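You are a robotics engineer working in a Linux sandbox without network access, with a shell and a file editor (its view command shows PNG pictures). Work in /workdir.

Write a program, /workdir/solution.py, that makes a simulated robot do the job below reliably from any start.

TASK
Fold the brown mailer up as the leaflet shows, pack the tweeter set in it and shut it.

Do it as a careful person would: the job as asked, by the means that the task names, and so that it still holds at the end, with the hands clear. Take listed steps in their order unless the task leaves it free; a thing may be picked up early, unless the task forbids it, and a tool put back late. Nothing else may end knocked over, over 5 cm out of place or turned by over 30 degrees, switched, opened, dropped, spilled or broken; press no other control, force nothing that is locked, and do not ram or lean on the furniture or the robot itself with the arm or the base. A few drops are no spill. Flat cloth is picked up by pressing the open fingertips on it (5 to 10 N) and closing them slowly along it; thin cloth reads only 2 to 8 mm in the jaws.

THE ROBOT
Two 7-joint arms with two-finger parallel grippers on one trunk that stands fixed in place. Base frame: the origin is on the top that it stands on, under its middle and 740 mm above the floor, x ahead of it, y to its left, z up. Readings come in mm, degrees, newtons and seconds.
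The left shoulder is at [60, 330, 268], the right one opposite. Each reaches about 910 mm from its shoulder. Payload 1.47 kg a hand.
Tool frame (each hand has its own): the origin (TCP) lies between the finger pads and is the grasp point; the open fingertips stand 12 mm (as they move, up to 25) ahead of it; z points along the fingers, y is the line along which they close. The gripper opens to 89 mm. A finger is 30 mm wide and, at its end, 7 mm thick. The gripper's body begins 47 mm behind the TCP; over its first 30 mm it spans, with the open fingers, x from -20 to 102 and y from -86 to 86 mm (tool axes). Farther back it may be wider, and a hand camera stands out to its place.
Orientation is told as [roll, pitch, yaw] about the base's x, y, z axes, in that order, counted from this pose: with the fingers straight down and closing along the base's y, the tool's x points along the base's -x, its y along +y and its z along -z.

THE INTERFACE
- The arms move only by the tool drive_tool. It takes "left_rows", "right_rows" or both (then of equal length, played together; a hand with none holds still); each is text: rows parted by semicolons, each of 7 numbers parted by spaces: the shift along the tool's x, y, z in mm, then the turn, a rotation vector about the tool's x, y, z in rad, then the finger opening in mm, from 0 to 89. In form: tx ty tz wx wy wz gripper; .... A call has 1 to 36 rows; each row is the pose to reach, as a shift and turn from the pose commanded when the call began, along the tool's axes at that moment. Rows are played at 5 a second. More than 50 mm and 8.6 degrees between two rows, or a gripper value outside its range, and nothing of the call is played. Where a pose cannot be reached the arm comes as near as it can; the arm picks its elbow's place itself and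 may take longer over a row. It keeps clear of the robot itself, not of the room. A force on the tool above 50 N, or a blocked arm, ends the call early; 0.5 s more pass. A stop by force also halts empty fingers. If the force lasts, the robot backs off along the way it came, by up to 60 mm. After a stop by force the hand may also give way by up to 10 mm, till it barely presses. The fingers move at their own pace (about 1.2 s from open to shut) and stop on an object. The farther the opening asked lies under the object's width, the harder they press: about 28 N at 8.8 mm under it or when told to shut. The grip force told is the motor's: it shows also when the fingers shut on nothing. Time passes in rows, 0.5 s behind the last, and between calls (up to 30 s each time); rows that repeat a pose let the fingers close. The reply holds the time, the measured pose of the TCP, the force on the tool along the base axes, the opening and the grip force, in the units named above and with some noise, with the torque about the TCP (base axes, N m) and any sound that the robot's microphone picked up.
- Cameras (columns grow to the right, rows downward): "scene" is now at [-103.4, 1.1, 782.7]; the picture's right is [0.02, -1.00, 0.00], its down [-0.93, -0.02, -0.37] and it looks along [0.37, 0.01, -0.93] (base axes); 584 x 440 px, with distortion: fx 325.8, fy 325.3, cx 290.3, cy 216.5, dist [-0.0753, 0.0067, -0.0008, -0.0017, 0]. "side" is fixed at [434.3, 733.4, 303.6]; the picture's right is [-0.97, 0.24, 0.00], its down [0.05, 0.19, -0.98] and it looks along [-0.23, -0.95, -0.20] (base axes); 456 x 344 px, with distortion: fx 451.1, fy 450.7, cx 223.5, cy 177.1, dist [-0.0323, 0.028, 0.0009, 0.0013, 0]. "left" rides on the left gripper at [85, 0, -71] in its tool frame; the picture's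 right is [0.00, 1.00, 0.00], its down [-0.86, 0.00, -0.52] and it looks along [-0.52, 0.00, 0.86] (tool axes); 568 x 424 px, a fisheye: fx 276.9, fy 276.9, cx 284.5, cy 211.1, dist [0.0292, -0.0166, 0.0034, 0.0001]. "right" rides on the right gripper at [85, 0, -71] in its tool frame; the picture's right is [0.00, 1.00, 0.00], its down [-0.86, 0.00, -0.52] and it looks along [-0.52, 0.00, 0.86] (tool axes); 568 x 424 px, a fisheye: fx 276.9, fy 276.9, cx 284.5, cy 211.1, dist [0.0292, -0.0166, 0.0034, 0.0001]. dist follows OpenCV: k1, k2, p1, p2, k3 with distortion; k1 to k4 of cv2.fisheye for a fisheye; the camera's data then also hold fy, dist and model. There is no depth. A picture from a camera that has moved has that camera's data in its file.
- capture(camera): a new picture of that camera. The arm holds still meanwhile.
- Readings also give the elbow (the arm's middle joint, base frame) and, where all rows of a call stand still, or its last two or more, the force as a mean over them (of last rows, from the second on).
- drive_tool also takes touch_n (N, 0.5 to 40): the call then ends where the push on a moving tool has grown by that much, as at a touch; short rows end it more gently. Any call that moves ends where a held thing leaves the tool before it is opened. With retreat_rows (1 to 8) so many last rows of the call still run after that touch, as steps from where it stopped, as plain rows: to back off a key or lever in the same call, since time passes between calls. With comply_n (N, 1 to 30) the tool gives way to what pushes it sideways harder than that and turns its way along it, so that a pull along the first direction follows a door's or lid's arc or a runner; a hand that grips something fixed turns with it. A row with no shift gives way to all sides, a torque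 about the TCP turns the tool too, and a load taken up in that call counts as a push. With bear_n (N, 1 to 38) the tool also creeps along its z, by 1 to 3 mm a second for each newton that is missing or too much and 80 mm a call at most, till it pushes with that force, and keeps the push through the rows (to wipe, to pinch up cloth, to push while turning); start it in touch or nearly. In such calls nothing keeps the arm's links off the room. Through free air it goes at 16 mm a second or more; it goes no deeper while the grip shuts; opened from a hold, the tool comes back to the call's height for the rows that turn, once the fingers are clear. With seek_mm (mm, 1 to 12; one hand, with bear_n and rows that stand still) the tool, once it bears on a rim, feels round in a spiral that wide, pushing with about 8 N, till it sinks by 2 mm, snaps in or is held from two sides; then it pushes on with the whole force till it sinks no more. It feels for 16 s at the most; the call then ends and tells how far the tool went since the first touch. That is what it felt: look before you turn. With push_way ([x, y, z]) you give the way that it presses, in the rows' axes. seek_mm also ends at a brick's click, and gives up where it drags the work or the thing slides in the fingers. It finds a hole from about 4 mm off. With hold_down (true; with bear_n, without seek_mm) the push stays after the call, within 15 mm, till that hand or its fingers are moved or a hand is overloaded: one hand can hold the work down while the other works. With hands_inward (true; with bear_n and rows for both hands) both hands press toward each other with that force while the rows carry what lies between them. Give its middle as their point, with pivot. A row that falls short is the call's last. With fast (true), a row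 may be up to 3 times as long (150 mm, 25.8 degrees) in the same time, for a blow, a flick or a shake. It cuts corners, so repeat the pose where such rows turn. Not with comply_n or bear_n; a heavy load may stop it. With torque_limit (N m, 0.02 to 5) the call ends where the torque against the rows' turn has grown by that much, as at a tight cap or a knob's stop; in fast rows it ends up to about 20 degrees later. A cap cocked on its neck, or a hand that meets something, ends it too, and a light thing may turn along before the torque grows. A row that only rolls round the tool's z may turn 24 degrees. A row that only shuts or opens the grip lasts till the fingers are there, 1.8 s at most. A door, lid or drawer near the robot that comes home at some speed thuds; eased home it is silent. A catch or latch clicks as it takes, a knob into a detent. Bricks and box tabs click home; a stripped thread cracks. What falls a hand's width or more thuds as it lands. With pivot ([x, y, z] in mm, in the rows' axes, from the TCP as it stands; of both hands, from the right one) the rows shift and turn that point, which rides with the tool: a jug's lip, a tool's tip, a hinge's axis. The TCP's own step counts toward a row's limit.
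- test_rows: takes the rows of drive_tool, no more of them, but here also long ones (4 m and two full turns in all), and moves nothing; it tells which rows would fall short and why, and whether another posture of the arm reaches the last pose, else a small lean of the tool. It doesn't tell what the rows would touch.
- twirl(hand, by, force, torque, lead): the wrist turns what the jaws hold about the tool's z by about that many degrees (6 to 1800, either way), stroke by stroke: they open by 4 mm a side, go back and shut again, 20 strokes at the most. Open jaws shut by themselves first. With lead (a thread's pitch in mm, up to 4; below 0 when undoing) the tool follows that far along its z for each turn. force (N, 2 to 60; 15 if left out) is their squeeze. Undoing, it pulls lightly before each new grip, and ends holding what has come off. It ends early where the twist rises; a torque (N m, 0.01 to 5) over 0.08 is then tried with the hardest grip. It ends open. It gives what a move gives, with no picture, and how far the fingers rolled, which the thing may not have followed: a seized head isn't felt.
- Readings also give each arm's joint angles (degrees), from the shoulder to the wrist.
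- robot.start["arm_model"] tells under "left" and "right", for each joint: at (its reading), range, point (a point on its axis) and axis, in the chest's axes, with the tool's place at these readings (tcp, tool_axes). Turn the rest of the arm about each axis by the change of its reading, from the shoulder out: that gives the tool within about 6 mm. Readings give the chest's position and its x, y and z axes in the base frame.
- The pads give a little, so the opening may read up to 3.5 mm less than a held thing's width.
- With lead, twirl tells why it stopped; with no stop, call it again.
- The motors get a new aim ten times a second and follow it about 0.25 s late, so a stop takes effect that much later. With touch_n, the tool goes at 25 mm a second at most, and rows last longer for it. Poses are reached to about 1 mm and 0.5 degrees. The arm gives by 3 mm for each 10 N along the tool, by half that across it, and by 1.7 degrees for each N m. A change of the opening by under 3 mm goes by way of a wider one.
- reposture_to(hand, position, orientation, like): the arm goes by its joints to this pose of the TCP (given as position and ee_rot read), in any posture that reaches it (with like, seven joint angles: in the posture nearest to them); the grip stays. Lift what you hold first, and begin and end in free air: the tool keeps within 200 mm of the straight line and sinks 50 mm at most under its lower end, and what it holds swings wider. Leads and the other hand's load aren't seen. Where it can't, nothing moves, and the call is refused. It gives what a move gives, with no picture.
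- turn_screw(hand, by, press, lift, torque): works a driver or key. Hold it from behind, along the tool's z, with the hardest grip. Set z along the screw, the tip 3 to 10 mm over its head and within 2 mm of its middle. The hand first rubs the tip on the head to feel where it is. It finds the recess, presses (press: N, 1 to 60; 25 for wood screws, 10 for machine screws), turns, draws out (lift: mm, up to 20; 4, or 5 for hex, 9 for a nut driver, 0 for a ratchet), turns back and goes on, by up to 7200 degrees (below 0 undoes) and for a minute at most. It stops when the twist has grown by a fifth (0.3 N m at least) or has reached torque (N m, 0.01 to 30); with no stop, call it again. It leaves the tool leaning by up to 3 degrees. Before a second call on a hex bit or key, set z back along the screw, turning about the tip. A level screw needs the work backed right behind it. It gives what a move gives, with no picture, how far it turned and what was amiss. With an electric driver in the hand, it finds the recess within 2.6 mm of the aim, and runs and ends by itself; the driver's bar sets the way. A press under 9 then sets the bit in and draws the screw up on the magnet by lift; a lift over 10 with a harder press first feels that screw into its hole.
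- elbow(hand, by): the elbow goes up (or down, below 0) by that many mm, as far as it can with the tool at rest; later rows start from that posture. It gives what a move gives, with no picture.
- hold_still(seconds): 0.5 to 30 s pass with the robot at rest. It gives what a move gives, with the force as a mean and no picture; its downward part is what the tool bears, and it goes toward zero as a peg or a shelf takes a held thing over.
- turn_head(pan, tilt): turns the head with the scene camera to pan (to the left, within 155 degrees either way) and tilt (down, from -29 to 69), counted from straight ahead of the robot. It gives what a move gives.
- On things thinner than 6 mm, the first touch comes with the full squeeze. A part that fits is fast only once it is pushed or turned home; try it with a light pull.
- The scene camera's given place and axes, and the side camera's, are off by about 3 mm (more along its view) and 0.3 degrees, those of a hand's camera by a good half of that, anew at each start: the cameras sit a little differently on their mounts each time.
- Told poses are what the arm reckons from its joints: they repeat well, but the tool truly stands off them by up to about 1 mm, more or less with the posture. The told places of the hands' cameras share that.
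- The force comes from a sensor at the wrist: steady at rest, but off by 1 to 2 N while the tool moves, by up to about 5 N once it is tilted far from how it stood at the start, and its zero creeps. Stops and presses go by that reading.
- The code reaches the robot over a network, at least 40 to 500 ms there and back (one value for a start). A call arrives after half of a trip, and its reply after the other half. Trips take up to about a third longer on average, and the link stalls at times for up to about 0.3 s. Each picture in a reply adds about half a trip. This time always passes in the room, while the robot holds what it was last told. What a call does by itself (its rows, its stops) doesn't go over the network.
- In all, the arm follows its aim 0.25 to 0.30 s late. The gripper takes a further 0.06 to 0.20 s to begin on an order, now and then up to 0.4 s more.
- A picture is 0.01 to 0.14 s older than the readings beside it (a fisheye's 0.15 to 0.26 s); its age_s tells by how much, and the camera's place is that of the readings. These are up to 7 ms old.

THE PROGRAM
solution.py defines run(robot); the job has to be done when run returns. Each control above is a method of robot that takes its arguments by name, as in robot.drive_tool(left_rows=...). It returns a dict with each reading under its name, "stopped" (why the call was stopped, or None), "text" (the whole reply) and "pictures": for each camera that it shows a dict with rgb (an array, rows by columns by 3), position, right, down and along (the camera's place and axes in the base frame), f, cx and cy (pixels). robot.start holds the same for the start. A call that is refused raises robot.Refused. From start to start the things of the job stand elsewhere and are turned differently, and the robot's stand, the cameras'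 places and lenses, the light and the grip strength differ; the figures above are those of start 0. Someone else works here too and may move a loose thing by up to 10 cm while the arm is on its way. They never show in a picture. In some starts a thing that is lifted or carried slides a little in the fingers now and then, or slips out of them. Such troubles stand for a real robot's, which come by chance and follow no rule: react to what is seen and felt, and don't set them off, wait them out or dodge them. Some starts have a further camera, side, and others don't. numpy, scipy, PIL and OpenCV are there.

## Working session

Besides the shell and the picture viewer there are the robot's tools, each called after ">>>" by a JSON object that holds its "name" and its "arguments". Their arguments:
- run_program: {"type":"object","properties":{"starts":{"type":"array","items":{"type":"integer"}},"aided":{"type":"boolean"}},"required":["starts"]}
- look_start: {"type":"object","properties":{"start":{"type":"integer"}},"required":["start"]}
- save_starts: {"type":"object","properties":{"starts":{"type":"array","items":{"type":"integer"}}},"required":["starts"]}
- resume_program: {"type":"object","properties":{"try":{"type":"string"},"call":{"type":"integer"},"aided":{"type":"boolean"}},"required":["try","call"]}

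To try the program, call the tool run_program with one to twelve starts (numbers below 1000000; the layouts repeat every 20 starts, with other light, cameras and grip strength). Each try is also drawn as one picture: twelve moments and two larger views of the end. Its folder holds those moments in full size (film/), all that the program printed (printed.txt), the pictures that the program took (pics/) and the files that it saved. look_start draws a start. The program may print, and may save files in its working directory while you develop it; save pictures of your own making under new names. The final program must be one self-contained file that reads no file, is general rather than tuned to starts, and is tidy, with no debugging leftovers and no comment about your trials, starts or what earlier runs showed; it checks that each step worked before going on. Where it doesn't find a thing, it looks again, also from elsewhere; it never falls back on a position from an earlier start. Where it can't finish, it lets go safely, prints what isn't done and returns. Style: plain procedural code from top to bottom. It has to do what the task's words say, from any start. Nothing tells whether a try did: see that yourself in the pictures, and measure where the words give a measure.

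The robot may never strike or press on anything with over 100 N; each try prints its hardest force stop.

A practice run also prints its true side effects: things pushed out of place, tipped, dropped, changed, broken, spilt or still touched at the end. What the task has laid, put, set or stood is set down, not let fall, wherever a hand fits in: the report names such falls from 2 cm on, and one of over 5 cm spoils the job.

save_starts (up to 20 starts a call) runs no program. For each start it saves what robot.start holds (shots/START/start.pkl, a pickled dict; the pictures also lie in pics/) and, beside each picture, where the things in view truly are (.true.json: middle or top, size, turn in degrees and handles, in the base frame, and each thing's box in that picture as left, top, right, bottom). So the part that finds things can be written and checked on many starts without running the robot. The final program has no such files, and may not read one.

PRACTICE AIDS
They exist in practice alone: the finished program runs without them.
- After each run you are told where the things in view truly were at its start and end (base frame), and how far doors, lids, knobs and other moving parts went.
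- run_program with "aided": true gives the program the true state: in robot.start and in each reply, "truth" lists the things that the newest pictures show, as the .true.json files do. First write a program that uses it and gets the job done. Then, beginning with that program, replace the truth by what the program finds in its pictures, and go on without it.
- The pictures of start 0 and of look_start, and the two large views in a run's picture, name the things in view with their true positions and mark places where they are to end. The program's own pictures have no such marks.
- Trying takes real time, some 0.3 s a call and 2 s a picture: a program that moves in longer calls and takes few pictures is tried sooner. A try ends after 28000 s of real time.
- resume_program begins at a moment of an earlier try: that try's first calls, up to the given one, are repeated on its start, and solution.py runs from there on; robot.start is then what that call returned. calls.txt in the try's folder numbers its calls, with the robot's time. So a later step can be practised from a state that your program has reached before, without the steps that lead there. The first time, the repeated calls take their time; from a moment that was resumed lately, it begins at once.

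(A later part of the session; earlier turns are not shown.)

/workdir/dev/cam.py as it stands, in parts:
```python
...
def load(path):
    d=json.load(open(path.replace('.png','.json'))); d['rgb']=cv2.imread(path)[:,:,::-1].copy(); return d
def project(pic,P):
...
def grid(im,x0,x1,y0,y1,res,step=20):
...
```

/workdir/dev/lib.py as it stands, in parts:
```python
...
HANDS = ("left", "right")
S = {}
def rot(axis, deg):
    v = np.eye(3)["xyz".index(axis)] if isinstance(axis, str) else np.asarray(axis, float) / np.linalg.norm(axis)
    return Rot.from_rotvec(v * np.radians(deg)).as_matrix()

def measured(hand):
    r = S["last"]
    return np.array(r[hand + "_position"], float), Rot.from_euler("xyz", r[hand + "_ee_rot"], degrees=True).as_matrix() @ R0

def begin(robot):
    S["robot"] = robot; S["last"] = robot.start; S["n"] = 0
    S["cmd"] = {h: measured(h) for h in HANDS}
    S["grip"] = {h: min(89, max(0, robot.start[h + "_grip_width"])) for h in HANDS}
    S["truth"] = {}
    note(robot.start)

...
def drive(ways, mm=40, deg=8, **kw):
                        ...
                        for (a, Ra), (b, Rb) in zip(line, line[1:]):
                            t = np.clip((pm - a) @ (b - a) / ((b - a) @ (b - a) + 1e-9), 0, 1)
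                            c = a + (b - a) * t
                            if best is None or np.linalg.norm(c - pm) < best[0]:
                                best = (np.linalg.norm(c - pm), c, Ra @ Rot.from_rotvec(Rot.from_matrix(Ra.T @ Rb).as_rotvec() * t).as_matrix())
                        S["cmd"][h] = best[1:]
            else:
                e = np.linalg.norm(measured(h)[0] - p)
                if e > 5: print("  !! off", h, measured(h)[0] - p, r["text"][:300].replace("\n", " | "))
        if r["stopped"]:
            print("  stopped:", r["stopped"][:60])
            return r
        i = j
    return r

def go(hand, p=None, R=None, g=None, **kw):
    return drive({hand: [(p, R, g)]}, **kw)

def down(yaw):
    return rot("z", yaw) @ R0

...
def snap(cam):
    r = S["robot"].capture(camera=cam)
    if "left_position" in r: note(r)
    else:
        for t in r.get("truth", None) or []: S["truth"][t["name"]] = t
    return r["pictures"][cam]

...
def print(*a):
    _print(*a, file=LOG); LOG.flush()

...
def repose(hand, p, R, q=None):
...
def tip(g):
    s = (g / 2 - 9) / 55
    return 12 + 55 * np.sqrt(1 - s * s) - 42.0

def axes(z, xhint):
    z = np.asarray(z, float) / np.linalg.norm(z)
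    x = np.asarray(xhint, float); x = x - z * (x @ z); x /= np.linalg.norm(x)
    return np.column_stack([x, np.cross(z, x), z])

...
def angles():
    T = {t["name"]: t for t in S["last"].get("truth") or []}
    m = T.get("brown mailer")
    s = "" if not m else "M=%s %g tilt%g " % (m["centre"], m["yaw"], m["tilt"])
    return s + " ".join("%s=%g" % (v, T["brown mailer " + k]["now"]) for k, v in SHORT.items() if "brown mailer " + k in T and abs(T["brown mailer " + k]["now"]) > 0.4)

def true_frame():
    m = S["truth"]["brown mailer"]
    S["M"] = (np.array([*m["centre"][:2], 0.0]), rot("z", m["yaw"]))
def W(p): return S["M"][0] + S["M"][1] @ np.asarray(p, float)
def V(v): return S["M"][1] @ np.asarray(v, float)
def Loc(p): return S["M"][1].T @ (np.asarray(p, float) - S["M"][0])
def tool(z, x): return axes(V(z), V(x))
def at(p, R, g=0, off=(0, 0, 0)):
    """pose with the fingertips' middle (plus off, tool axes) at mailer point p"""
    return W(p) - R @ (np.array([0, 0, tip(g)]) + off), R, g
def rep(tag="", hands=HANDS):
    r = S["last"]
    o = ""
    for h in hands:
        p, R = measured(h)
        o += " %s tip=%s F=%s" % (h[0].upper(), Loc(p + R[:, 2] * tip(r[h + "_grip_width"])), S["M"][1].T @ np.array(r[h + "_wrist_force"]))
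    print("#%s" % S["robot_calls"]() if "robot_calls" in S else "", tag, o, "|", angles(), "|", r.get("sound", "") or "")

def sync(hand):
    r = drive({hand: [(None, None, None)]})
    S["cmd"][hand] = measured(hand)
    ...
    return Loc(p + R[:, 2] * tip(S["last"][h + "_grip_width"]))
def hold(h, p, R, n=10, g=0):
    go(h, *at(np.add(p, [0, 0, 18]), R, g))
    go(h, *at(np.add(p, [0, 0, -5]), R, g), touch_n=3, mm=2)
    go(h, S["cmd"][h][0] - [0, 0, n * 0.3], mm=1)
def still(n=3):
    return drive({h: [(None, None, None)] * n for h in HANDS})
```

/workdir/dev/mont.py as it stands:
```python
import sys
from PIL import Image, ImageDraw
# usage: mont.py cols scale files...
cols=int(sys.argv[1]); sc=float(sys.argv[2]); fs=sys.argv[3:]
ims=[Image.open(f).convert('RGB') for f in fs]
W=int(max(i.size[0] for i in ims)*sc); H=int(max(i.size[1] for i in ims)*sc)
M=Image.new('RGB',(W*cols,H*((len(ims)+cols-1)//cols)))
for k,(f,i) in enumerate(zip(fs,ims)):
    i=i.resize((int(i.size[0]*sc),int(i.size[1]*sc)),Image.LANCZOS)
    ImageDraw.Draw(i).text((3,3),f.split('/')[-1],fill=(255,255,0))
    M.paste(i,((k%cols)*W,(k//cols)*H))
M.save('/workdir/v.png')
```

View /workdir/v.png

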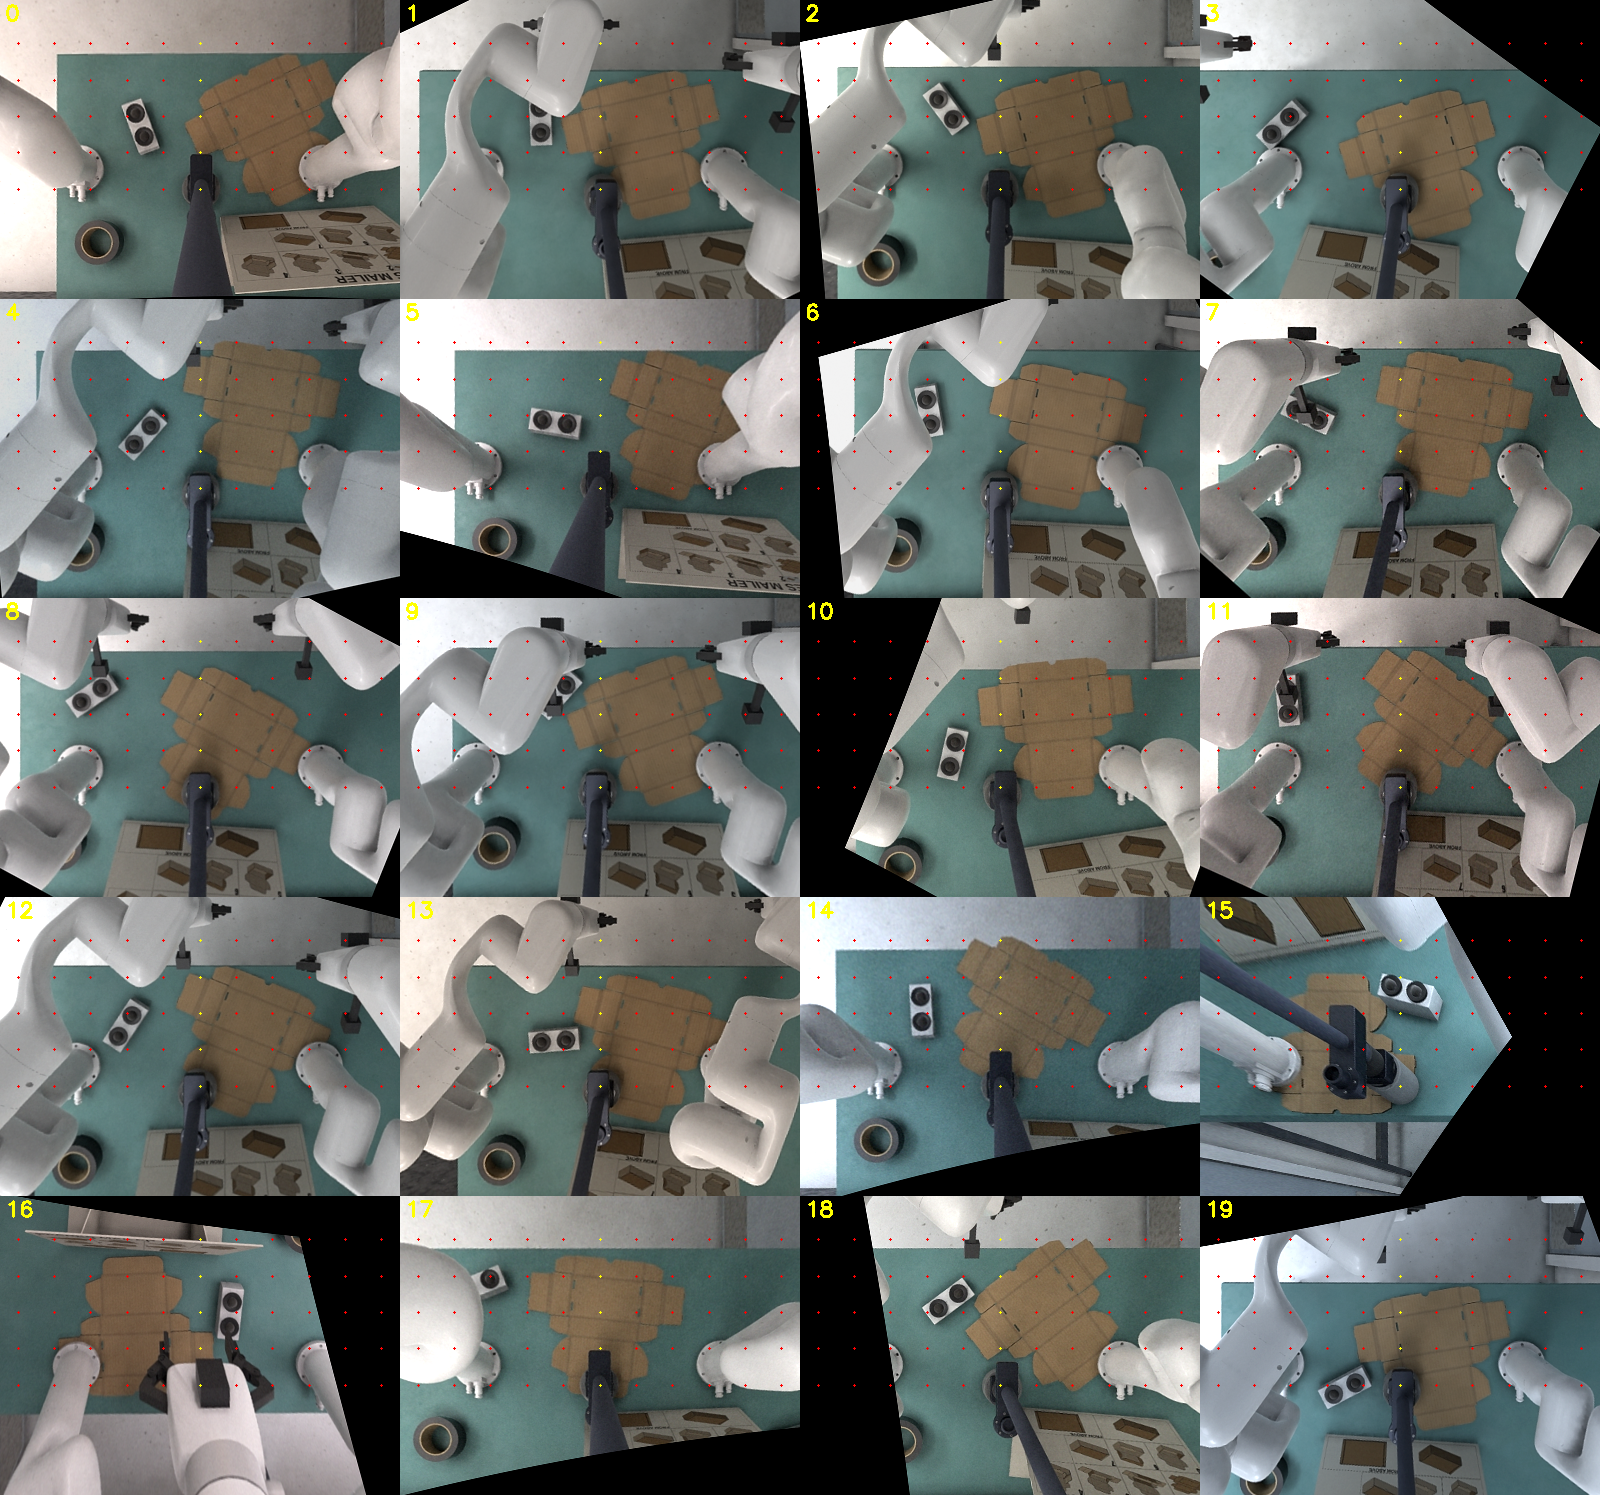

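```bash
cd /workdir; python3 - <<'EOF'
s=open('dev/lib.py').read()
i=s.index('def hold(h'); j=s.index('def still')
s=s[:i]+'''def hold(h, p, R, n=10, g=0):
    go(h, *at(np.add(p, [0, 0, 15]), R, g))
    go(h, *at(np.add(p, [0, 0, -5]), R, g), touch_n=3, mm=2)
    way = [float(v) for v in R.T @ [0, 0, -1]]
    p0 = S["cmd"][h]
    drive({h: [(None, None, None)] * 5}, bear_n=n, hold_down=True, push_way=way)
    S["cmd"][h] = (np.r_[p0[0][:2], measured(h)[0][2] - 0.3 * n], p0[1])
'''+s[j:]
s=s.replace('''def still(n=3):
    return drive({h: [(None, None, None)] * n for h in HANDS})''','''def still(h, n=3):
    return drive({h: [(None, None, None)] * n})''')
s=s.replace('r["text"][:300].replace("\\n", " | "))','[(k, v) for k, v in r.items() if "short" in k or "note" in k], [l for l in r["text"].split("\\n") if "short" in l or "reach" in l])')
open('dev/lib.py','w').write(s)
EOF
cat > solution.py <<'EOF'
import sys; sys.path.insert(0,'/workdir/dev')
from lib import *
from lib import print
X=-55
def run(robot):
    begin(robot); true_frame()
    drive({'left':[(None,None,0)]*3,'right':[(None,None,0)]*3})
    # portrait of the right gripper
    Rv=axes([0,-1,0.0],[0,0,1])
    repose('right',[430,-200,200],down(180))
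    repose('left',[430,100,200],axes([0,-1,-0.2],[0,0,1])); go('left',R=axes([0,-1,0.45],[0,0,1]),p=[430,-20,260]); snap('left')
    go('right',R=down(90)); snap('left'); go('right',g=89); still('right',6); snap('left'); go('right',g=0)
    go('left',[430,150,250],axes([0,-1,-0.5],[0,0,1]))
    Rl=tool([-0.45,0,-1],[0,-1,0]); Rr=tool([0,0,-1],[-1,0,0])
    repose('left',*at([55,15,200],Rl)[:2])
    repose('right',*at([X,-150,200],Rr)[:2])
    hold('left',[45,12,5],Rl,30); rep('hold'); true_frame()
    sy=np.sign((Rr[:,1]@V([0,1,0]))); off=np.array([0,7*sy,0]); R=Rr
    go('right',*at([X,-118,20],R,0,off)); sync('right')
    go('right',*at([X,-118,-8],R,0,off),touch_n=2,mm=1)
    z=Loc(S['cmd']['right'][0])[2]-tip(0); r=still('right'); f0=np.array(r['right_wrist_force']); print('z',z)
    def line(tag):
        r=S['last']; p,Rm=measured('right')
        print(tag,Loc(p+Rm@(np.array([0,0,tip(0)])+off)),S['M'][1].T@(r['right_wrist_force']-f0),S['M'][1].T@(r['left_wrist_force']),angles())
    for y in (-110.5,-109.5,-108.5,-107.5,-106.5,-105.5,-104.5,-103.5):
        r=go('right',*at([X,y,z+0.1],R,0,off),mm=2); line('y %g'%y)
        if V([0,-1,0])@(r['right_wrist_force']-f0)>7: break
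    r0=-56.5-y
    for a in (3,7,12,20,30,40):
        t=np.radians(a)
        go('right',*at([X,-56.5-r0*np.cos(t),z+r0*np.sin(t)],R,0,off),mm=2); line('arc %g'%a)
    go('right',*at([X,-125,35],R,0,off),mm=5); line('back')
    R=tool([0,0.6,-1],[-1,0,0])
    go('right',*at([X,-125,10],R,0,off)); line('low')
    def pose(a,r=42):
        t=np.radians(a)
        return at([X,-56.5-r*np.cos(t)-1.5*np.sin(t),max(9,1.5+r*np.sin(t)-1.5*np.cos(t))],R,0,off)
    cur=[10]
    def to(a):
        drive({'right':[pose(b) for b in np.linspace(cur[0],a,int(abs(a-cur[0])/6)+2)]},mm=6); still('right'); line('a=%g'%a); cur[0]=a
    for a in (10,45,75,90,40): to(a)
    to(90); robot.hold_still(seconds=20); still('right'); line('held'); to(40)
    to(100); R=Rr
    for a in (120,55,140,65,155,75,165,80,175,80): to(a)
    snap('left'); snap('side')
EOF
```

```text
(no output)
```

>>> {"name": "run_program", "arguments": {"starts": [17], "aided": true}}

```text
start 17: the program ran to its end; ended at 165 s after 76 calls; force stops 0; side effects: pk mailer is still touched; picture: runs/009_start17/film.png
truly, at the start (base frame, mm): brown mailer middle [239.0, -21.0, 2.0], turned 84.0 degrees; tweeter set middle [268.0, 317.0, 19.0], turned -68.0 degrees; brown mailer inside top [235.0, -21.0, 3.0], turned 84.0 degrees; brown mailer front wall middle [322.0, -29.0, 2.0], turned to 0.0 degrees (shut 90.0, open 0.0); brown mailer left front ear middle [308.0, -148.0, 2.0], turned to -0.0 degrees (shut 90.0, open 0.0); brown mailer right front ear middle [333.0, 90.0, 2.0], turned to -0.0 degrees (shut 90.0, open 0.0); brown mailer right inner wall middle [258.0, 162.0, 2.0], turned to 0.0 degrees (shut 90.0, open 0.0); brown mailer left outer wall middle [227.0, -145.0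, 2.0], turned to -0.0 degrees (shut 90.0, open 0.0); brown mailer right wall top middle [255.0, 133.0, 2.0], turned to 0.0 degrees (shut 90.0, open 0.0); brown mailer left wall top middle [224.0, -175.0, 2.0], turned to 0.0 degrees (shut 90.0, open 0.0); brown mailer right outer wall middle [252.0, 103.0, 2.0], turned to -0.0 degrees (shut 90.0, open 0.0); brown mailer left inner wall middle [221.0, -204.0, 2.0], turned to 0.0 degrees (shut 90.0, open 0.0); brown mailer back wall middle [157.0, -13.0, 2.0], turned to -0.0 degrees (shut 90.0, open 0.0); brown mailer left back ear middle [146.0, -132.0, 2.0], turned to 0.0 degrees (shut 90.0, open 0.0); brown mailer right back ear middle [170.0, 106.0, 2.0], turned to 0.0 degrees (shut 90.0, open 0.0); brown mailer lid middle [76.0, -4.0, 2.0], turned to -0.0 degrees (shut 90.0, open 0.0)
truly, at the end (base frame, mm): brown mailer middle [240.0, -24.0, 2.0], turned 84.0 degrees; tweeter set middle [268.0, 317.0, 19.0], turned -68.0 degrees; brown mailer inside top [236.0, -23.0, 3.0], turned 84.0 degrees; brown mailer right outer wall middle [254.0, 101.0, 2.0], turned to 0.1 degrees (shut 90.0, open 0.0); brown mailer front wall middle [322.0, -33.0, 2.0], turned to 0.0 degrees (shut 90.0, open 0.0); brown mailer back wall middle [157.0, -14.0, 2.0], turned to 0.0 degrees (shut 90.0, open 0.0); brown mailer left front ear middle [308.0, -152.0, 2.0], turned to -0.0 degrees (shut 90.0, open 0.0); brown mailer right back ear middle [172.0, 104.0, 2.0], turned to 0.1 degrees (shut 90.0, open 0.0); brown mailer right wall top middle [257.0, 130.0, 2.0], turned to -0.0 degrees (shut 90.0, open 0.0); brown mailer right front ear middle [335.0, 86.0, 2.0], turned to 0.0 degrees (shut 90.0, open 0.0); brown mailer left outer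 wall middle [226.0, -148.0, 2.0], turned to 0.0 degrees (shut 90.0, open 0.0); brown mailer right inner wall middle [261.0, 159.0, 2.0], turned to -0.0 degrees (shut 90.0, open 0.0); brown mailer left wall top middle [222.0, -177.0, 2.0], turned to -0.0 degrees (shut 90.0, open 0.0); brown mailer left inner wall middle [219.0, -207.0, 2.0], turned to -0.0 degrees (shut 90.0, open 0.0); brown mailer lid middle [76.0, -5.0, 2.0], turned to -0.0 degrees (shut 90.0, open 0.0); brown mailer right lid wing middle [87.0, 101.0, 2.0], turned to 0.0 degrees (shut 90.0, open 0.0)
truly, parts that move: brown mailer front wall turns from 90 (shut) to 0 (open) degrees: 0 at the start, 0 to 10 on the way, 0 at the end; brown mailer left front ear turns from 90 (shut) to 0 (open) degrees: -0 at the start, -0 to -0 on the way, -0 at the end; brown mailer right front ear turns from 90 (shut) to 0 (open) degrees: -0 at the start, -0 to -0 on the way, 0 at the end; brown mailer right inner wall turns from 90 (shut) to 0 (open) degrees: 0 at the start, 0 to 0 on the way, -0 at the end; brown mailer left outer wall turns from 90 (shut) to 0 (open) degrees: -0 at the start, -0 to -0 on the way, 0 at the end; brown mailer right wall top turns from 90 (shut) to 0 (open) degrees: 0 at the start, 0 to 0 on the way, -0 at the end; brown mailer left wall top turns from 90 (shut) to 0 (open) degrees: 0 at the start, 0 to 0 on the way, -0 at the end; brown mailer right outer wall turns from 90 (shut) to 0 (open) degrees: -0 at the start, -0 to 0.1 on the way, 0.1 at the end
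```

```bash
cd /workdir; D=$(dev/last); sed 's/, 2.0] / /;s/tilt0//' $D/log.txt | cut -c1-150; python3 dev/mont.py 3 0.9 $(ls $D/pics/*.png | tail -n +5)
```

```text
repose right [ 19.3 -12.9   0.1 135.4   0.   57.5  19.3] [ 19.7 -13.   -0.4 135.5   0.   57.4  19.5] [ 0.  -0.2  0.1] None
repose left [  -1.     4.7    1.1  142.3   83.8   80.4 -146.5] [  -1.8    4.9    2.   142.3   83.9   80.4 -146.6] [ 0.  -0.6 -0.4] None
repose left [ 54.7 -41.2  -4.5 159.2  19.5  46.1  33.3] [ 53.5 -41.3  -3.2 159.3  20.6  46.2  32.2] [-0.4  0.2 -0.2] None
repose right [ 33.5 -12.7   2.8 131.    0.7  61.7 131.9] [ 32.5 -12.7   3.9 131.1   0.8  61.6 131.7] [-0.5  0.6 -0.7] None
  stopped: stopped in row 10 (left hand): the force on the tool changed
 hold  L tip=[44.4 11.8  3.2] F=[ 7.9  6.3 31.5] R tip=[ -55.  -149.9  199.4] F=[-0.6 -0.4 -0.3] | M=[240.0, -21.0 84   | 
  stopped: stopped in row 22 (right hand): the force on the tool change
z 0.6421407686933769
y -110.5 [ -55.  -110.7    0.9] [-0.2 -0.1 -0.1] [ 6.   5.  28.5] M=[240.0, -22.0 84  
y -109.5 [ -55.1 -109.8    0.8] [-0.3 -1.1  0.1] [ 6.1  4.8 28.5] M=[240.0, -22.0 84  
y -108.5 [ -54.9 -109.5    0.9] [ 0.4 -2.9 -0.2] [ 5.9  4.9 28.4] M=[240.0, -22.0 84  
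y -107.5 [ -54.8 -109.     1.2] [ 1.  -5.1 -0.3] [ 5.9  4.6 28.3] M=[240.0, -22.0 84  FW=0.7
y -106.5 [ -54.8 -108.9    1.1] [ 0.8 -5.3  0.7] [ 5.8  4.7 28.3] M=[240.0, -22.0 84  FW=0.6
y -105.5 [ -54.9 -108.7    1.1] [-0.6 -7.   0.4] [ 5.9  4.8 28.2] M=[240.0, -22.0 84  FW=0.5
y -104.5 [ -55.2 -108.6    1.3] [-0.7 -8.2  0. ] [ 5.8  4.6 28.1] M=[239.0, -22.0 84  FW=0.6
arc 3 [ -55.6 -108.1    3.7] [-0.6 -7.6 -1.1] [ 5.6  4.8 28.4] M=[239.0, -22.0 84  FW=2.9
arc 7 [ -55.8 -107.5    6.3] [-2.  -8.3 -1.4] [ 5.5  4.9 28. ] M=[239.0, -22.0 84  FW=6.2
arc 12 [ -55.9 -106.9   10.1] [-1.9 -8.  -2.4] [ 7.7  5.7 31.8] M=[239.0, -22.0 84  FW=10
arc 20 [ -55.2 -101.6   16.4] [-0.4 -0.3 -0.1] [ 7.1  6.1 31.4] M=[239.0, -22.0 84  
arc 30 [-54.8 -97.9  24.2] [ 0.1 -1.   0.3] [ 7.1  6.  31.6] M=[239.0, -22.0 84  
arc 40 [-55.4 -93.6  30.9] [-0.1 -0.5 -0.1] [ 5.6  5.1 30.5] M=[239.0, -22.0 84  
back [ -55.3 -125.5   35. ] [ 0.1 -0.7  0. ] [ 5.3  5.1 30. ] M=[239.0, -22.0 84  
low [ -54.8 -124.5    9.6] [ 0.5 -0.3  0. ] [ 5.5  5.  30.4] M=[239.0, -22.0 84  
a=10 [-55.  -98.6   9. ] [ 0.8 -0.5  1.6] [ 5.2  4.9 30.2] M=[239.0, -22.0 84  
a=45 [-55.  -87.8  29.9] [ 0.4 -0.3 -0.2] [ 5.2  4.7 30.3] M=[239.0, -22.0 84  
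a=75 [-55.1 -68.7  41.7] [ 0.5 -0.5 -0.3] [ 5.1  4.5 30. ] M=[239.0, -23.0 84  
a=90 [-55.8 -58.3  42.8] [ 0.3 -0.8 -0.1] [ 5.1  4.3 29.7] M=[239.0, -23.0 84  
a=40 [-55.4 -89.5  27.2] [ 0.1 -0.4 -0.3] [ 4.9  4.3 29.6] M=[239.0, -23.0 84  
a=90 [-55.1 -57.9  42.9] [ 0.  -0.4 -0.4] [ 4.6  4.2 29.5] M=[239.0, -23.0 84  
held [-55.1 -57.9  42.9] [ 0.1 -0.3 -0.5] [ 4.   3.3 28.9] M=[240.0, -23.0 84  
a=40 [-55.3 -89.6  26.7] [ 0.4 -0.2 -0.6] [ 3.9  3.5 28.8] M=[240.0, -23.0 84  
a=100 [-54.9 -50.3  42.6] [ 0.3 -0.8 -0.2] [ 3.4  3.3 28.4] M=[240.0, -23.0 84  
a=120 [-54.9 -37.   38.5] [ 0.1 -0.5 -0.1] [ 3.7  3.3 28.4] M=[240.0, -23.0 84  
a=55 [-55.6 -81.5  34.4] [-0.1 -0.3  0.2] [ 3.6  3.2 28.3] M=[240.0, -23.0 84  
a=140 [-55.1 -25.7  29.6] [-0.6 -0.4  0.5] [ 3.4  3.2 28.3] M=[240.0, -23.0 84  
a=65 [-55.4 -75.3  38.5] [ 0.1 -0.3  0.1] [ 3.9  2.6 28.8] M=[240.0, -23.0 84  
a=155 [-55.4 -18.9  20.7] [ 0.4 -0.6  0. ] [ 3.9  2.6 28.8] M=[240.0, -23.0 84  
a=75 [-54.7 -68.9  41.7] [ 0.4 -0.2  0.6] [ 3.9  2.8 28.5] M=[240.0, -23.0 84  
a=165 [-55.5 -15.7  13.9] [0.5 0.1 0.3] [ 3.6  2.5 28.6] M=[240.0, -23.0 84  
a=80 [-55.6 -65.8  42.4] [ 0.2  0.2 -0.2] [ 3.4  2.7 28.6] M=[240.0, -24.0 84  
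a=175 [-55.1 -14.8   9.4] [ 0.1 -0.3  0. ] [ 3.3  2.6 28.4] M=[240.0, -24.0 84  
a=80 [-55.  -65.   42.4] [ 0.1  0.1 -0.2] [ 3.3  2.3 28.2] M=[240.0, -24.0 84  
```

View /workdir/v.png

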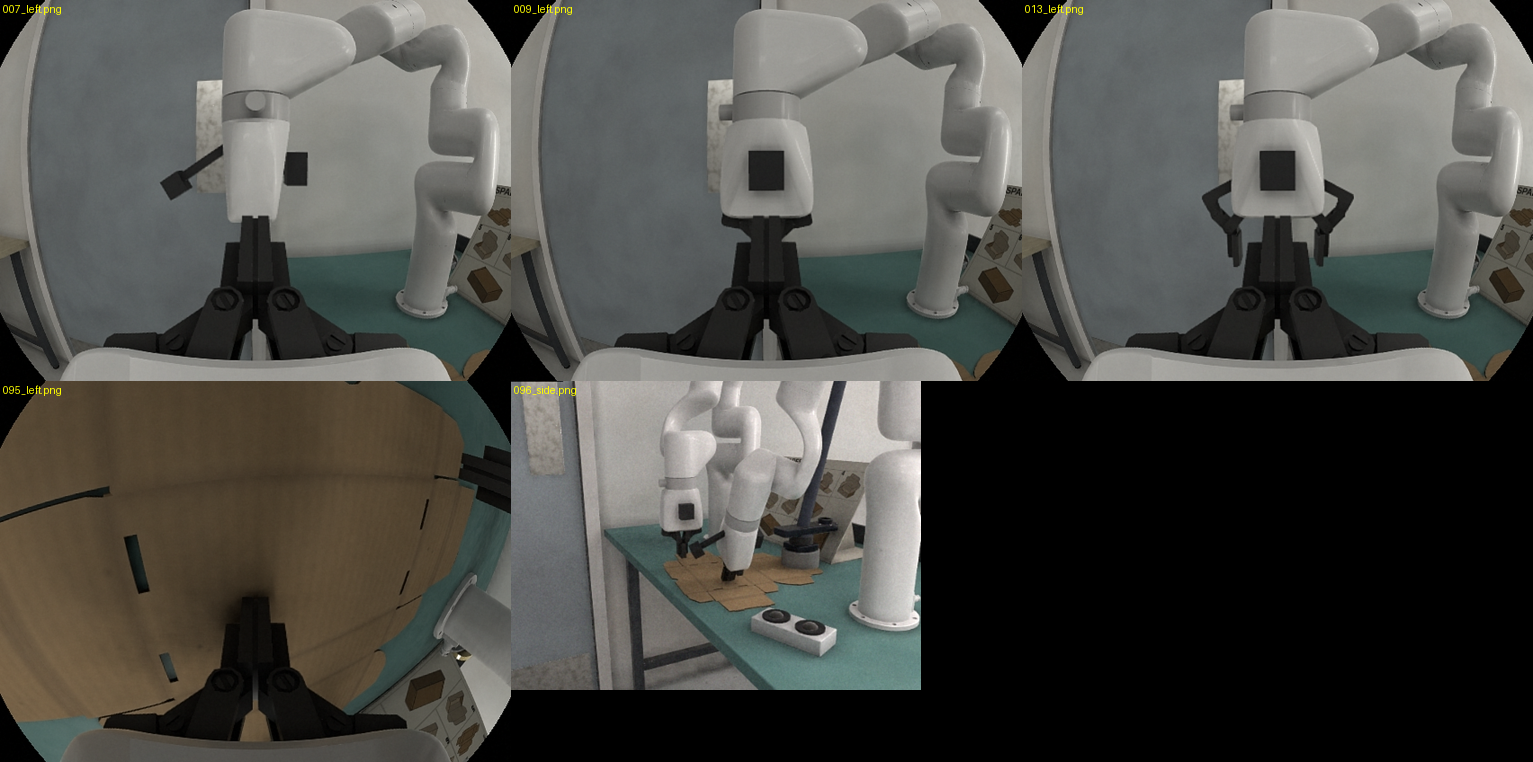

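```bash
cd /workdir; cat > solution.py <<'EOF'
import sys; sys.path.insert(0,'/workdir/dev')
from lib import *
from lib import print
X=-45
def FW(): return S['truth']['brown mailer front wall']['now']
def run(robot):
    begin(robot); true_frame()
    drive({'left':[(None,None,0)]*3,'right':[(None,None,0)]*3})
    Rl=tool([-0.45,0,-1],[0,-1,0]); Rr=tool([0,0,-1],[-1,0,0])
    repose('left',*at([55,15,200],Rl)[:2])
    repose('right',*at([X,-150,200],Rr)[:2])
    hold('left',[45,12,5],Rl,30); rep('hold'); true_frame()
    sy=np.sign((Rr[:,1]@V([0,1,0])))
    def line(tag):
        r=S['last']; p,Rm=measured('right')
        print(tag,Loc(p+Rm@(np.array([0,0,tip(g)])+off)),S['M'][1].T@(r['right_wrist_force']-f0),S['M'][1].T@(r['left_wrist_force']),angles())
    for name,g,lean,push,follow in [('back',0,0,14,0),('pad',40,6,12,0),('back follow',0,0,14,1),('pad follow',40,6,14,1)]:
        print('=====',name); true_frame()
        off=np.array([0,7*sy,0]) if g==0 else np.array([0,-g/2*sy,0])
        RR=lambda l: tool([0,np.tan(np.radians(l)),-1],[-1,0,0])
        R=RR(lean)
        go('right',*at([X,-116,20],R,g,off)); sync('right')
        go('right',*at([X,-116,-8],R,g,off),touch_n=2,mm=1)
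        z=Loc(S['cmd']['right'][0]+R@(np.array([0,0,tip(g)])+off))[2]-0.5; r=still('right'); f0=np.array(r['right_wrist_force']); print('z',z)
        for y in (-109,-107,-105,-104,-103,-102,-101,-100,-99):
            r=go('right',*at([X,y,z],R,g,off),mm=2); line('y %g'%y)
            if V([0,-1,0])@(r['right_wrist_force']-f0)>push: break
        r0=-56.5-y
        for A in ([4,8,12],[16,20,24],[28,32,36,40]):
            drive({'right':[at([X,-56.5-r0*np.cos(np.radians(a)),z+r0*np.sin(np.radians(a))],RR(lean-follow*min(a,15)),g,off) for a in A]}); line('arc %g'%A[-1])
        go('right',*at([X,-125,35],R,g,off),mm=5); line('back')
        if FW()>10: break
    else: return
    g=0; off=np.array([0,7*sy,0])
    R=tool([0,0.6,-1],[-1,0,0])
    go('right',*at([X,-135,35],R,0,off)); still('right',4)
    go('right',*at([X,-125,9],R,0,off)); line('low')
    def pose(a,r=42):
        t=np.radians(a)
        return at([X,-56.5-r*np.cos(t)-1.5*np.sin(t),max(9 if a<90 else 0,1.5+r*np.sin(t)-1.5*np.cos(t))],R,0,off)
    cur=[10]
    def to(a):
        drive({'right':[pose(b) for b in np.linspace(cur[0],a,int(abs(a-cur[0])/6)+2)]},mm=6); still('right'); line('a=%g'%a); cur[0]=a
    for a in (10,45,75,90,40): to(a)
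    to(90); robot.hold_still(seconds=20); still('right'); line('held'); to(40)
    to(100); R=Rr
    for a in (120,55,140,65,155,75,165,80,175,80): to(a)
    snap('left'); snap('side')
EOF
```

```text
(no output)
```

>>> {"name": "run_program", "arguments": {"starts": [17], "aided": true}}

```text
start 17: the program ran to its end; ended at 144 s after 66 calls; force stops 0; side effects: pk mailer is still touched; picture: runs/010_start17/film.png
truly, at the start (base frame, mm): brown mailer middle [239.0, -21.0, 2.0], turned 84.0 degrees; tweeter set middle [268.0, 317.0, 19.0], turned -68.0 degrees; brown mailer inside top [235.0, -21.0, 3.0], turned 84.0 degrees; brown mailer front wall middle [322.0, -29.0, 2.0], turned to 0.0 degrees (shut 90.0, open 0.0); brown mailer left front ear middle [308.0, -148.0, 2.0], turned to -0.0 degrees (shut 90.0, open 0.0); brown mailer right front ear middle [333.0, 90.0, 2.0], turned to -0.0 degrees (shut 90.0, open 0.0); brown mailer right inner wall middle [258.0, 162.0, 2.0], turned to 0.0 degrees (shut 90.0, open 0.0); brown mailer left outer wall middle [227.0, -145.0, 2.0], turned to -0.0 degrees (shut 90.0, open 0.0); brown mailer right wall top middle [255.0, 133.0, 2.0], turned to 0.0 degrees (shut 90.0, open 0.0); brown mailer left wall top middle [224.0, -175.0, 2.0], turned to 0.0 degrees (shut 90.0, open 0.0); brown mailer right outer wall middle [252.0, 103.0, 2.0], turned to -0.0 degrees (shut 90.0, open 0.0); brown mailer left inner wall middle [221.0, -204.0, 2.0], turned to 0.0 degrees (shut 90.0, open 0.0); brown mailer back wall middle [157.0, -13.0, 2.0], turned to -0.0 degrees (shut 90.0, open 0.0); brown mailer left back ear middle [146.0, -132.0, 2.0], turned to 0.0 degrees (shut 90.0, open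 0.0); brown mailer right back ear middle [170.0, 106.0, 2.0], turned to 0.0 degrees (shut 90.0, open 0.0); brown mailer lid middle [76.0, -4.0, 2.0], turned to -0.0 degrees (shut 90.0, open 0.0)
truly, at the end (base frame, mm): brown mailer middle [238.0, -24.0, 2.0], turned 82.0 degrees; tweeter set middle [268.0, 317.0, 19.0], turned -68.0 degrees; brown mailer inside top [234.0, -23.0, 3.0], turned 82.0 degrees; brown mailer front wall middle [293.0, -31.0, 28.0], turned to 91.8 degrees (shut 90.0, open 0.0); brown mailer right outer wall middle [255.0, 100.0, 2.0], turned to 0.1 degrees (shut 90.0, open 0.0); brown mailer left front ear middle [293.0, -146.0, 27.0], turned to -38.5 degrees (shut 90.0, open 0.0); brown mailer back wall middle [156.0, -13.0, 2.0], turned to 0.0 degrees (shut 90.0, open 0.0); brown mailer right back ear middle [173.0, 106.0, 2.0], turned to 0.1 degrees (shut 90.0, open 0.0); brown mailer right front ear middle [324.0, 80.0, 27.0], turned to -38.5 degrees (shut 90.0, open 0.0); brown mailer right wall top middle [259.0, 130.0, 2.0], turned to -0.0 degrees (shut 90.0, open 0.0); brown mailer left outer wall middle [221.0, -148.0, 2.0], turned to 0.0 degrees (shut 90.0, open 0.0); brown mailer right inner wall middle [263.0, 159.0, 2.0], turned to -0.0 degrees (shut 90.0, open 0.0); brown mailer left wall top middle [217.0, -177.0, 2.0], turned to -0.0 degrees (shut 90.0, open 0.0); brown mailer lid middle [75.0, -2.0, 2.0], turned to -0.0 degrees (shut 90.0, open 0.0); brown mailer right lid wing middle [88.0, 104.0, 2.0], turned to 0.0 degrees (shut 90.0, open 0.0); brown mailer left inner wall middle [214.0, -206.0, 2.0], turned to -0.0 degrees (shut 90.0, open 0.0)
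truly, parts that move: brown mailer front wall turns from 90 (shut) to 0 (open) degrees: 0 at the start, 0 to 160.5 on the way, 91.8 at the end; brown mailer left front ear turns from 90 (shut) to 0 (open) degrees: -0 at the start, -76.6 to -0 on the way, -38.5 at the end; brown mailer right front ear turns from 90 (shut) to 0 (open) degrees: -0 at the start, -76.6 to -0 on the way, -38.5 at the end; brown mailer right inner wall turns from 90 (shut) to 0 (open) degrees: 0 at the start, 0 to 0 on the way, -0 at the end; brown mailer left outer wall turns from 90 (shut) to 0 (open) degrees: -0 at the start, -0 to -0 on the way, 0 at the end; brown mailer right wall top turns from 90 (shut) to 0 (open) degrees: 0 at the start, 0 to 0 on the way, -0 at the end; brown mailer left wall top turns from 90 (shut) to 0 (open) degrees: 0 at the start, 0 to 0 on the way, -0 at the end; brown mailer right outer wall turns from 90 (shut) to 0 (open) degrees: -0 at the start, -0 to 0.1 on the way, 0.1 at the end
```

```bash
cd /workdir; D=$(dev/last); sed 's/, 2.0] / /;s/tilt0//' $D/log.txt | cut -c1-150; python3 dev/mont.py 3 0.9 $(ls $D/pics/*.png | tail -n +5)
```

```text
repose left [ 54.7 -41.2  -4.5 159.2  19.5  46.1  33.3] [ 53.3 -41.   -3.  159.   20.7  46.5  32.1] [ 0.  -0.2 -0.1] None
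repose right [ 34.7 -11.4   2.7 129.7   0.6  61.6 133. ] [ 30.2 -11.4   6.9 129.8   1.7  61.5 132. ] [0.1 0.4 0. ] None
  stopped: stopped in row 10 (left hand): the force on the tool changed
 hold  L tip=[44.6 11.8  3.3] F=[ 8.3  6.3 30.3] R tip=[ -44.5 -150.   200.1] F=[-0.4 -0.  -0.2] | M=[240.0, -21.0 84   | 
===== back
  stopped: stopped in row 22 (right hand): the force on the tool change
z -0.0411634197558044
y -109 [ -44.4 -110.1    0.5] [ 0.5 -1.8  1.8] [ 5.3  5.1 28.2] M=[240.0, -22.0 84  
y -107 [ -44.6 -109.4    0.5] [ 1.  -3.5  0.9] [ 5.4  5.  28.2] M=[240.0, -22.0 84  
y -105 [ -44.8 -108.7    0.7] [-0.3 -7.4 -0.7] [ 5.3  4.8 28.2] M=[240.0, -22.0 84  
y -104 [ -45.2 -108.4    0.8] [-0.3 -7.9 -0.8] [ 5.8  5.2 28.6] M=[239.0, -22.0 84  
  !! off right [ 4.9 -0.9  0.9] [] []
y -103 [ -45.3 -108.2    0.8] [-1.9 -8.9 -0.9] [ 6.3  5.6 28.9] M=[239.0, -22.0 84  
  !! off right [ 5.6 -1.3  1.2] [] []
y -102 [ -45.5 -108.     1.1] [-2.1 -9.8 -0.7] [ 5.9  5.7 28.8] M=[239.0, -22.0 84  FW=0.7
  !! off right [ 5.7 -2.   1.8] [] []
y -101 [ -46.2 -107.2    1.6] [ -3.  -10.5  -0.2] [ 5.6  6.  28.7] M=[239.0, -22.0 84  FW=1.2
  !! off right [ 6.3 -2.3  1.9] [] []
y -100 [ -46.4 -106.8    1.7] [ -3.2 -12.2  -0.9] [ 5.7  6.2 28.8] M=[239.0, -22.0 83  FW=1.3
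  !! off right [ 7.  -2.6  1.8] [] []
y -99 [ -46.7 -106.6    1.6] [ -3.3 -12.6  -0.2] [ 5.6  6.2 28.8] M=[239.0, -22.0 83  FW=1.2
  !! off right [ 6.1 -2.9  1. ] [] []
arc 12 [ -47.  -104.8    9.7] [ -4.7 -13.3  -1.2] [ 5.4  6.5 29. ] M=[238.0, -22.0 83  FW=9.9
  !! off right [ 6.1 -3.1  0.2] [] []
arc 24 [ -47.3 -102.1   17.3] [ -5.7 -13.2  -1.2] [ 5.7  7.3 29. ] M=[237.0, -22.0 83  FW=18.3
  !! off right [ 6.2 -2.6  2.4] [] []
arc 40 [-46.8 -95.9  29.5] [ -5.8 -12.4   2.2] [ 5.3  7.5 28.9] M=[237.0, -22.0 83  FW=32.6
back [ -45.  -125.3   34.8] [-0.1  0.2 -0.5] [ 5.   7.3 28.7] M=[237.0, -22.0 83  FW=10.5
low [ -44.6 -125.4    9. ] [ 0.1  0.3 -0.5] [ 4.9  7.  28.5] M=[237.0, -23.0 83  FW=10.5
  !! off right [ 5.3 -0.7  1.5] [] []
  !! off right [ 5.3 -0.7  1.5] [] []
a=10 [ -44.9 -103.7   10.3] [-1.2 -7.   0.3] [ 4.6  6.9 28.2] M=[238.0, -23.0 83  FW=12.5
  !! off right [ 5.3 -0.9  0.8] [] []
  !! off right [ 5.  -0.9  1.2] [] []
a=45 [-45.2 -92.6  31.1] [-1.2 -7.1 -0.2] [ 4.4  6.9 28.3] M=[237.0, -23.0 83  FW=39
  !! off right [ 6.4 -0.7  3.8] [] []
  !! off right [ 6.2 -0.7  3.9] [] []
a=75 [-44.9 -75.2  45.4] [-2.9 -7.9  5.9] [ 4.9  7.1 30.9] M=[237.0, -23.0 83  FW=63.9
  !! off right [ 5.3 -0.3  2.7] [] []
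  !! off right [ 4.8 -0.2  2.8] [] []
a=90 [-44.5 -63.   46.2] [-0.7 -5.4  4.5] [ 5.   7.1 30.9] M=[237.0, -23.0 83  FW=78.4
a=40 [-45.4 -92.2  28.8] [-1.3 -3.3  3.1] [ 4.7  7.1 30.8] M=[237.0, -23.0 83  FW=41
  !! off right [4.5 0.1 2.6] [] []
a=90 [-44.1 -62.1  46.1] [-0.6 -5.1  4.5] [ 4.5  6.9 30.5] M=[237.0, -23.0 83  FW=79.3
held [-44.4 -61.7  46.3] [-1.  -4.7  5.1] [ 4.2  6.3 30.1] M=[237.0, -23.0 83  FW=79.8
a=40 [-45.3 -92.5  28.7] [-2.3 -3.5  3.3] [ 3.9  6.4 30.1] M=[237.0, -23.0 82  FW=41.2
  !! off right [4.2 0.4 3.7] [] []
  !! off right [4.  0.5 3.7] [] []
a=100 [-43.9 -54.7  46.7] [-1.2 -3.6  8.5] [ 3.8  6.3 29.8] M=[237.0, -23.0 82  FW=89.1
  !! off right [1.2 2.2 5.2] [] []
  !! off right [0.9 2.2 5.1] [] []
a=120 [-42.6 -37.5  43.7] [-0.4  0.5 10.8] [ 3.9  5.8 29.6] M=[238.0, -23.0 82  FW=112
  !! off right [2.7 1.2 4.8] [] []
a=55 [-43.7 -84.4  38.5] [ 0.1 -3.2  5.5] [ 3.6  5.8 29.8] M=[238.0, -23.0 82  FW=55.6
  !! off right [-0.3  3.   5.1] [] []
  !! off right [-0.5  3.   4.7] [] []
a=140 [-41.9 -24.4  34.4] [ 1.8  5.3 10.8] [ 3.8  5.4 29.3] M=[238.0, -23.0 82  FW=132.4
  !! off right [3.  0.9 4.9] [] []
  !! off right [3.1 0.9 4.9] [] []
a=65 [-43.7 -78.7  43.8] [-2.8 -3.5  9.5] [ 3.2  5.4 29.4] M=[238.0, -23.0 82  FW=70.3
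  !! off right [3.2 2.4 6.3] [] []
  !! off right [2.8 2.6 5.4] [] []
a=155 [-42.  -21.7  26. ] [-1.1 -2.6 11.3] [ 3.2  5.3 29. ] M=[238.0, -23.0 82  FW=142.4 lfe=-16.6 rfe=-16.6
a=75 [-44.5 -69.   41.4] [-0.4 -0.4  0.3] [ 3.2  5.1 29.1] M=[238.0, -23.0 82  FW=82.4 lfe=-3.6 rfe=-3.6
  !! off right [3.8 1.2 8.7] [] []
  !! off right [2.8 1.4 6.7] [] []
a=165 [-43.2 -19.1  20.5] [-3.1 -2.4 16.2] [ 3.   4.8 29.1] M=[238.0, -23.0 82  FW=150.6 lfe=-41.5 rfe=-41.5
a=80 [-44.9 -65.3  42.3] [-0.5 -0.1 -0.3] [ 2.8  4.5 28.8] M=[238.0, -24.0 82  FW=86.4 lfe=-21 rfe=-21
  !! off right [2.  1.5 8.3] [] []
  !! off right [1.9 1.5 7.8] [] []
a=175 [-43.2 -16.6  14.4] [-5.3 -1.  21.1] [ 2.9  4.2 28.6] M=[238.0, -24.0 82  FW=160.5 lfe=-76.6 rfe=-76.6
a=80 [-45.4 -65.3  41.8] [-0.   0.1  0.2] [ 2.6  4.2 28.6] M=[238.0, -24.0 82  FW=91.8 lfe=-38.5 rfe=-38.5
```

```bash
cd /workdir; cat > dev/t1.py <<'EOF'
import sys; sys.path.insert(0,'dev')
from cam import *
def plane(pic,o,u,v,b,res):
    X,Y=np.meshgrid(np.arange(b[0],b[1],res),np.arange(b[3],b[2],-res))
    P=np.array(o)+X[...,None]*np.array(u)+Y[...,None]*np.array(v)
    uv=project(pic,P).astype(np.float32)
    return cv2.remap(pic['rgb'],uv[...,0],uv[...,1],cv2.INTER_CUBIC)
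D='runs/009_start17/pics/'
b=(-130,170,-40,330)
A=[grid(plane(load(D+f),[430,-200,200],[-1,0,0],[0,0,1],b,0.7),*b,0.7) for f in ('007_left.png','013_left.png')]
# own fingers, plane x=15 in the tool frame
def own(f):
    p=load(f); p=dict(p,position=[85,0,-71],right=[0,1,0],down=[-0.8558,0,-0.5173],along=[-0.5173,0,0.8558])
    b=(-75,75,-55,37.5); im=plane(p,[15,0,0],[0,1,0],[0,0,1],b,0.35); im=np.clip((im/255.)**0.55*300,0,255).astype(np.uint8)
    return grid(im,*b,0.35,10)
B=np.vstack([own(D+'095_left.png'),own('runs/003_start4/pics/005_right.png')])
B=cv2.resize(B,(B.shape[1],A[0].shape[0]))
cv2.imwrite('v.png',np.hstack(A+[B])[:,:,::-1])
print(load(D+'007_left.png')['position'])
EOF
python3 dev/t1.py
```

```text
[430.7, 79.3, 308.5]
```

View /workdir/v.png

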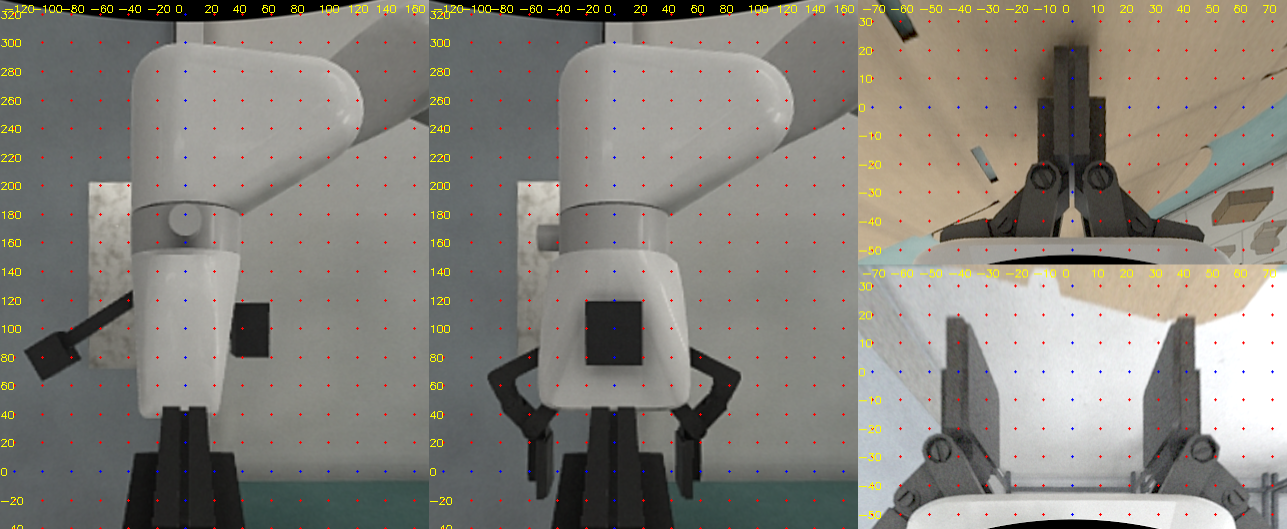

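```bash
cd /workdir; cat > solution.py <<'EOF'
import sys; sys.path.insert(0,'/workdir/dev')
from lib import *
from lib import print
def drag(h,p,xdir,shift,turn,n,g=89):
    true_frame()
    R=tool([0,0,-1],xdir)
    go(h,S['cmd'][h][0]*[1,1,0]+[0,0,150])
    repose(h,*at([*p,150],R,g)[:2])
    go(h,*at([*p,15],R,g)); sync(h)
    go(h,*at([*p,-5],R,g),touch_n=3,mm=2)
    p0=S['cmd'][h][0]
    drive({h:[(None,None,None)]*4},bear_n=n)
    p0=S['cmd'][h][0]
    r=go(h,p0+[*shift,0],rot('z',turn)@R,bear_n=n,mm=6,deg=2); rep('drag %s %s n=%g'%(shift,turn,n),[h]); print(r[h+'_ft_torque'])
    exp=(p0+[*shift,0])+rot('z',turn)@(S['M'][0]-p0); print('   expected',exp[:2],np.degrees(np.arctan2(S['M'][1][1,0],S['M'][1][0,0]))+turn)
    go(h,S['cmd'][h][0]+[0,0,60]); sync(h)
def run(robot):
    begin(robot); true_frame()
    go('left',[300,400,330])
    go('right',[300,-100,330])
    drag('right',[20,165],[-0.3,1,0],[0,-120],0,5)
    drag('right',[0,165],[-0.3,1,0],[0,0],25,5)
    drag('right',[0,165],[-0.7,1,0],[0,0],25,12)
    drag('right',[0,84],[-1,0,0],[40,-40],25,5)
    drag('right',[0,0],[-1,-0.3,0],[0,0],15,5)
    true_frame()
    go('right',[300,-250,330]); 
    R=axes([0,0,-1],[1,0,0]); 
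    for p in ([0,60],[0,170]):
        repose('left',W([*p,230])-[40,0,0],R); snap('left')
EOF
```

```text
(no output)
```

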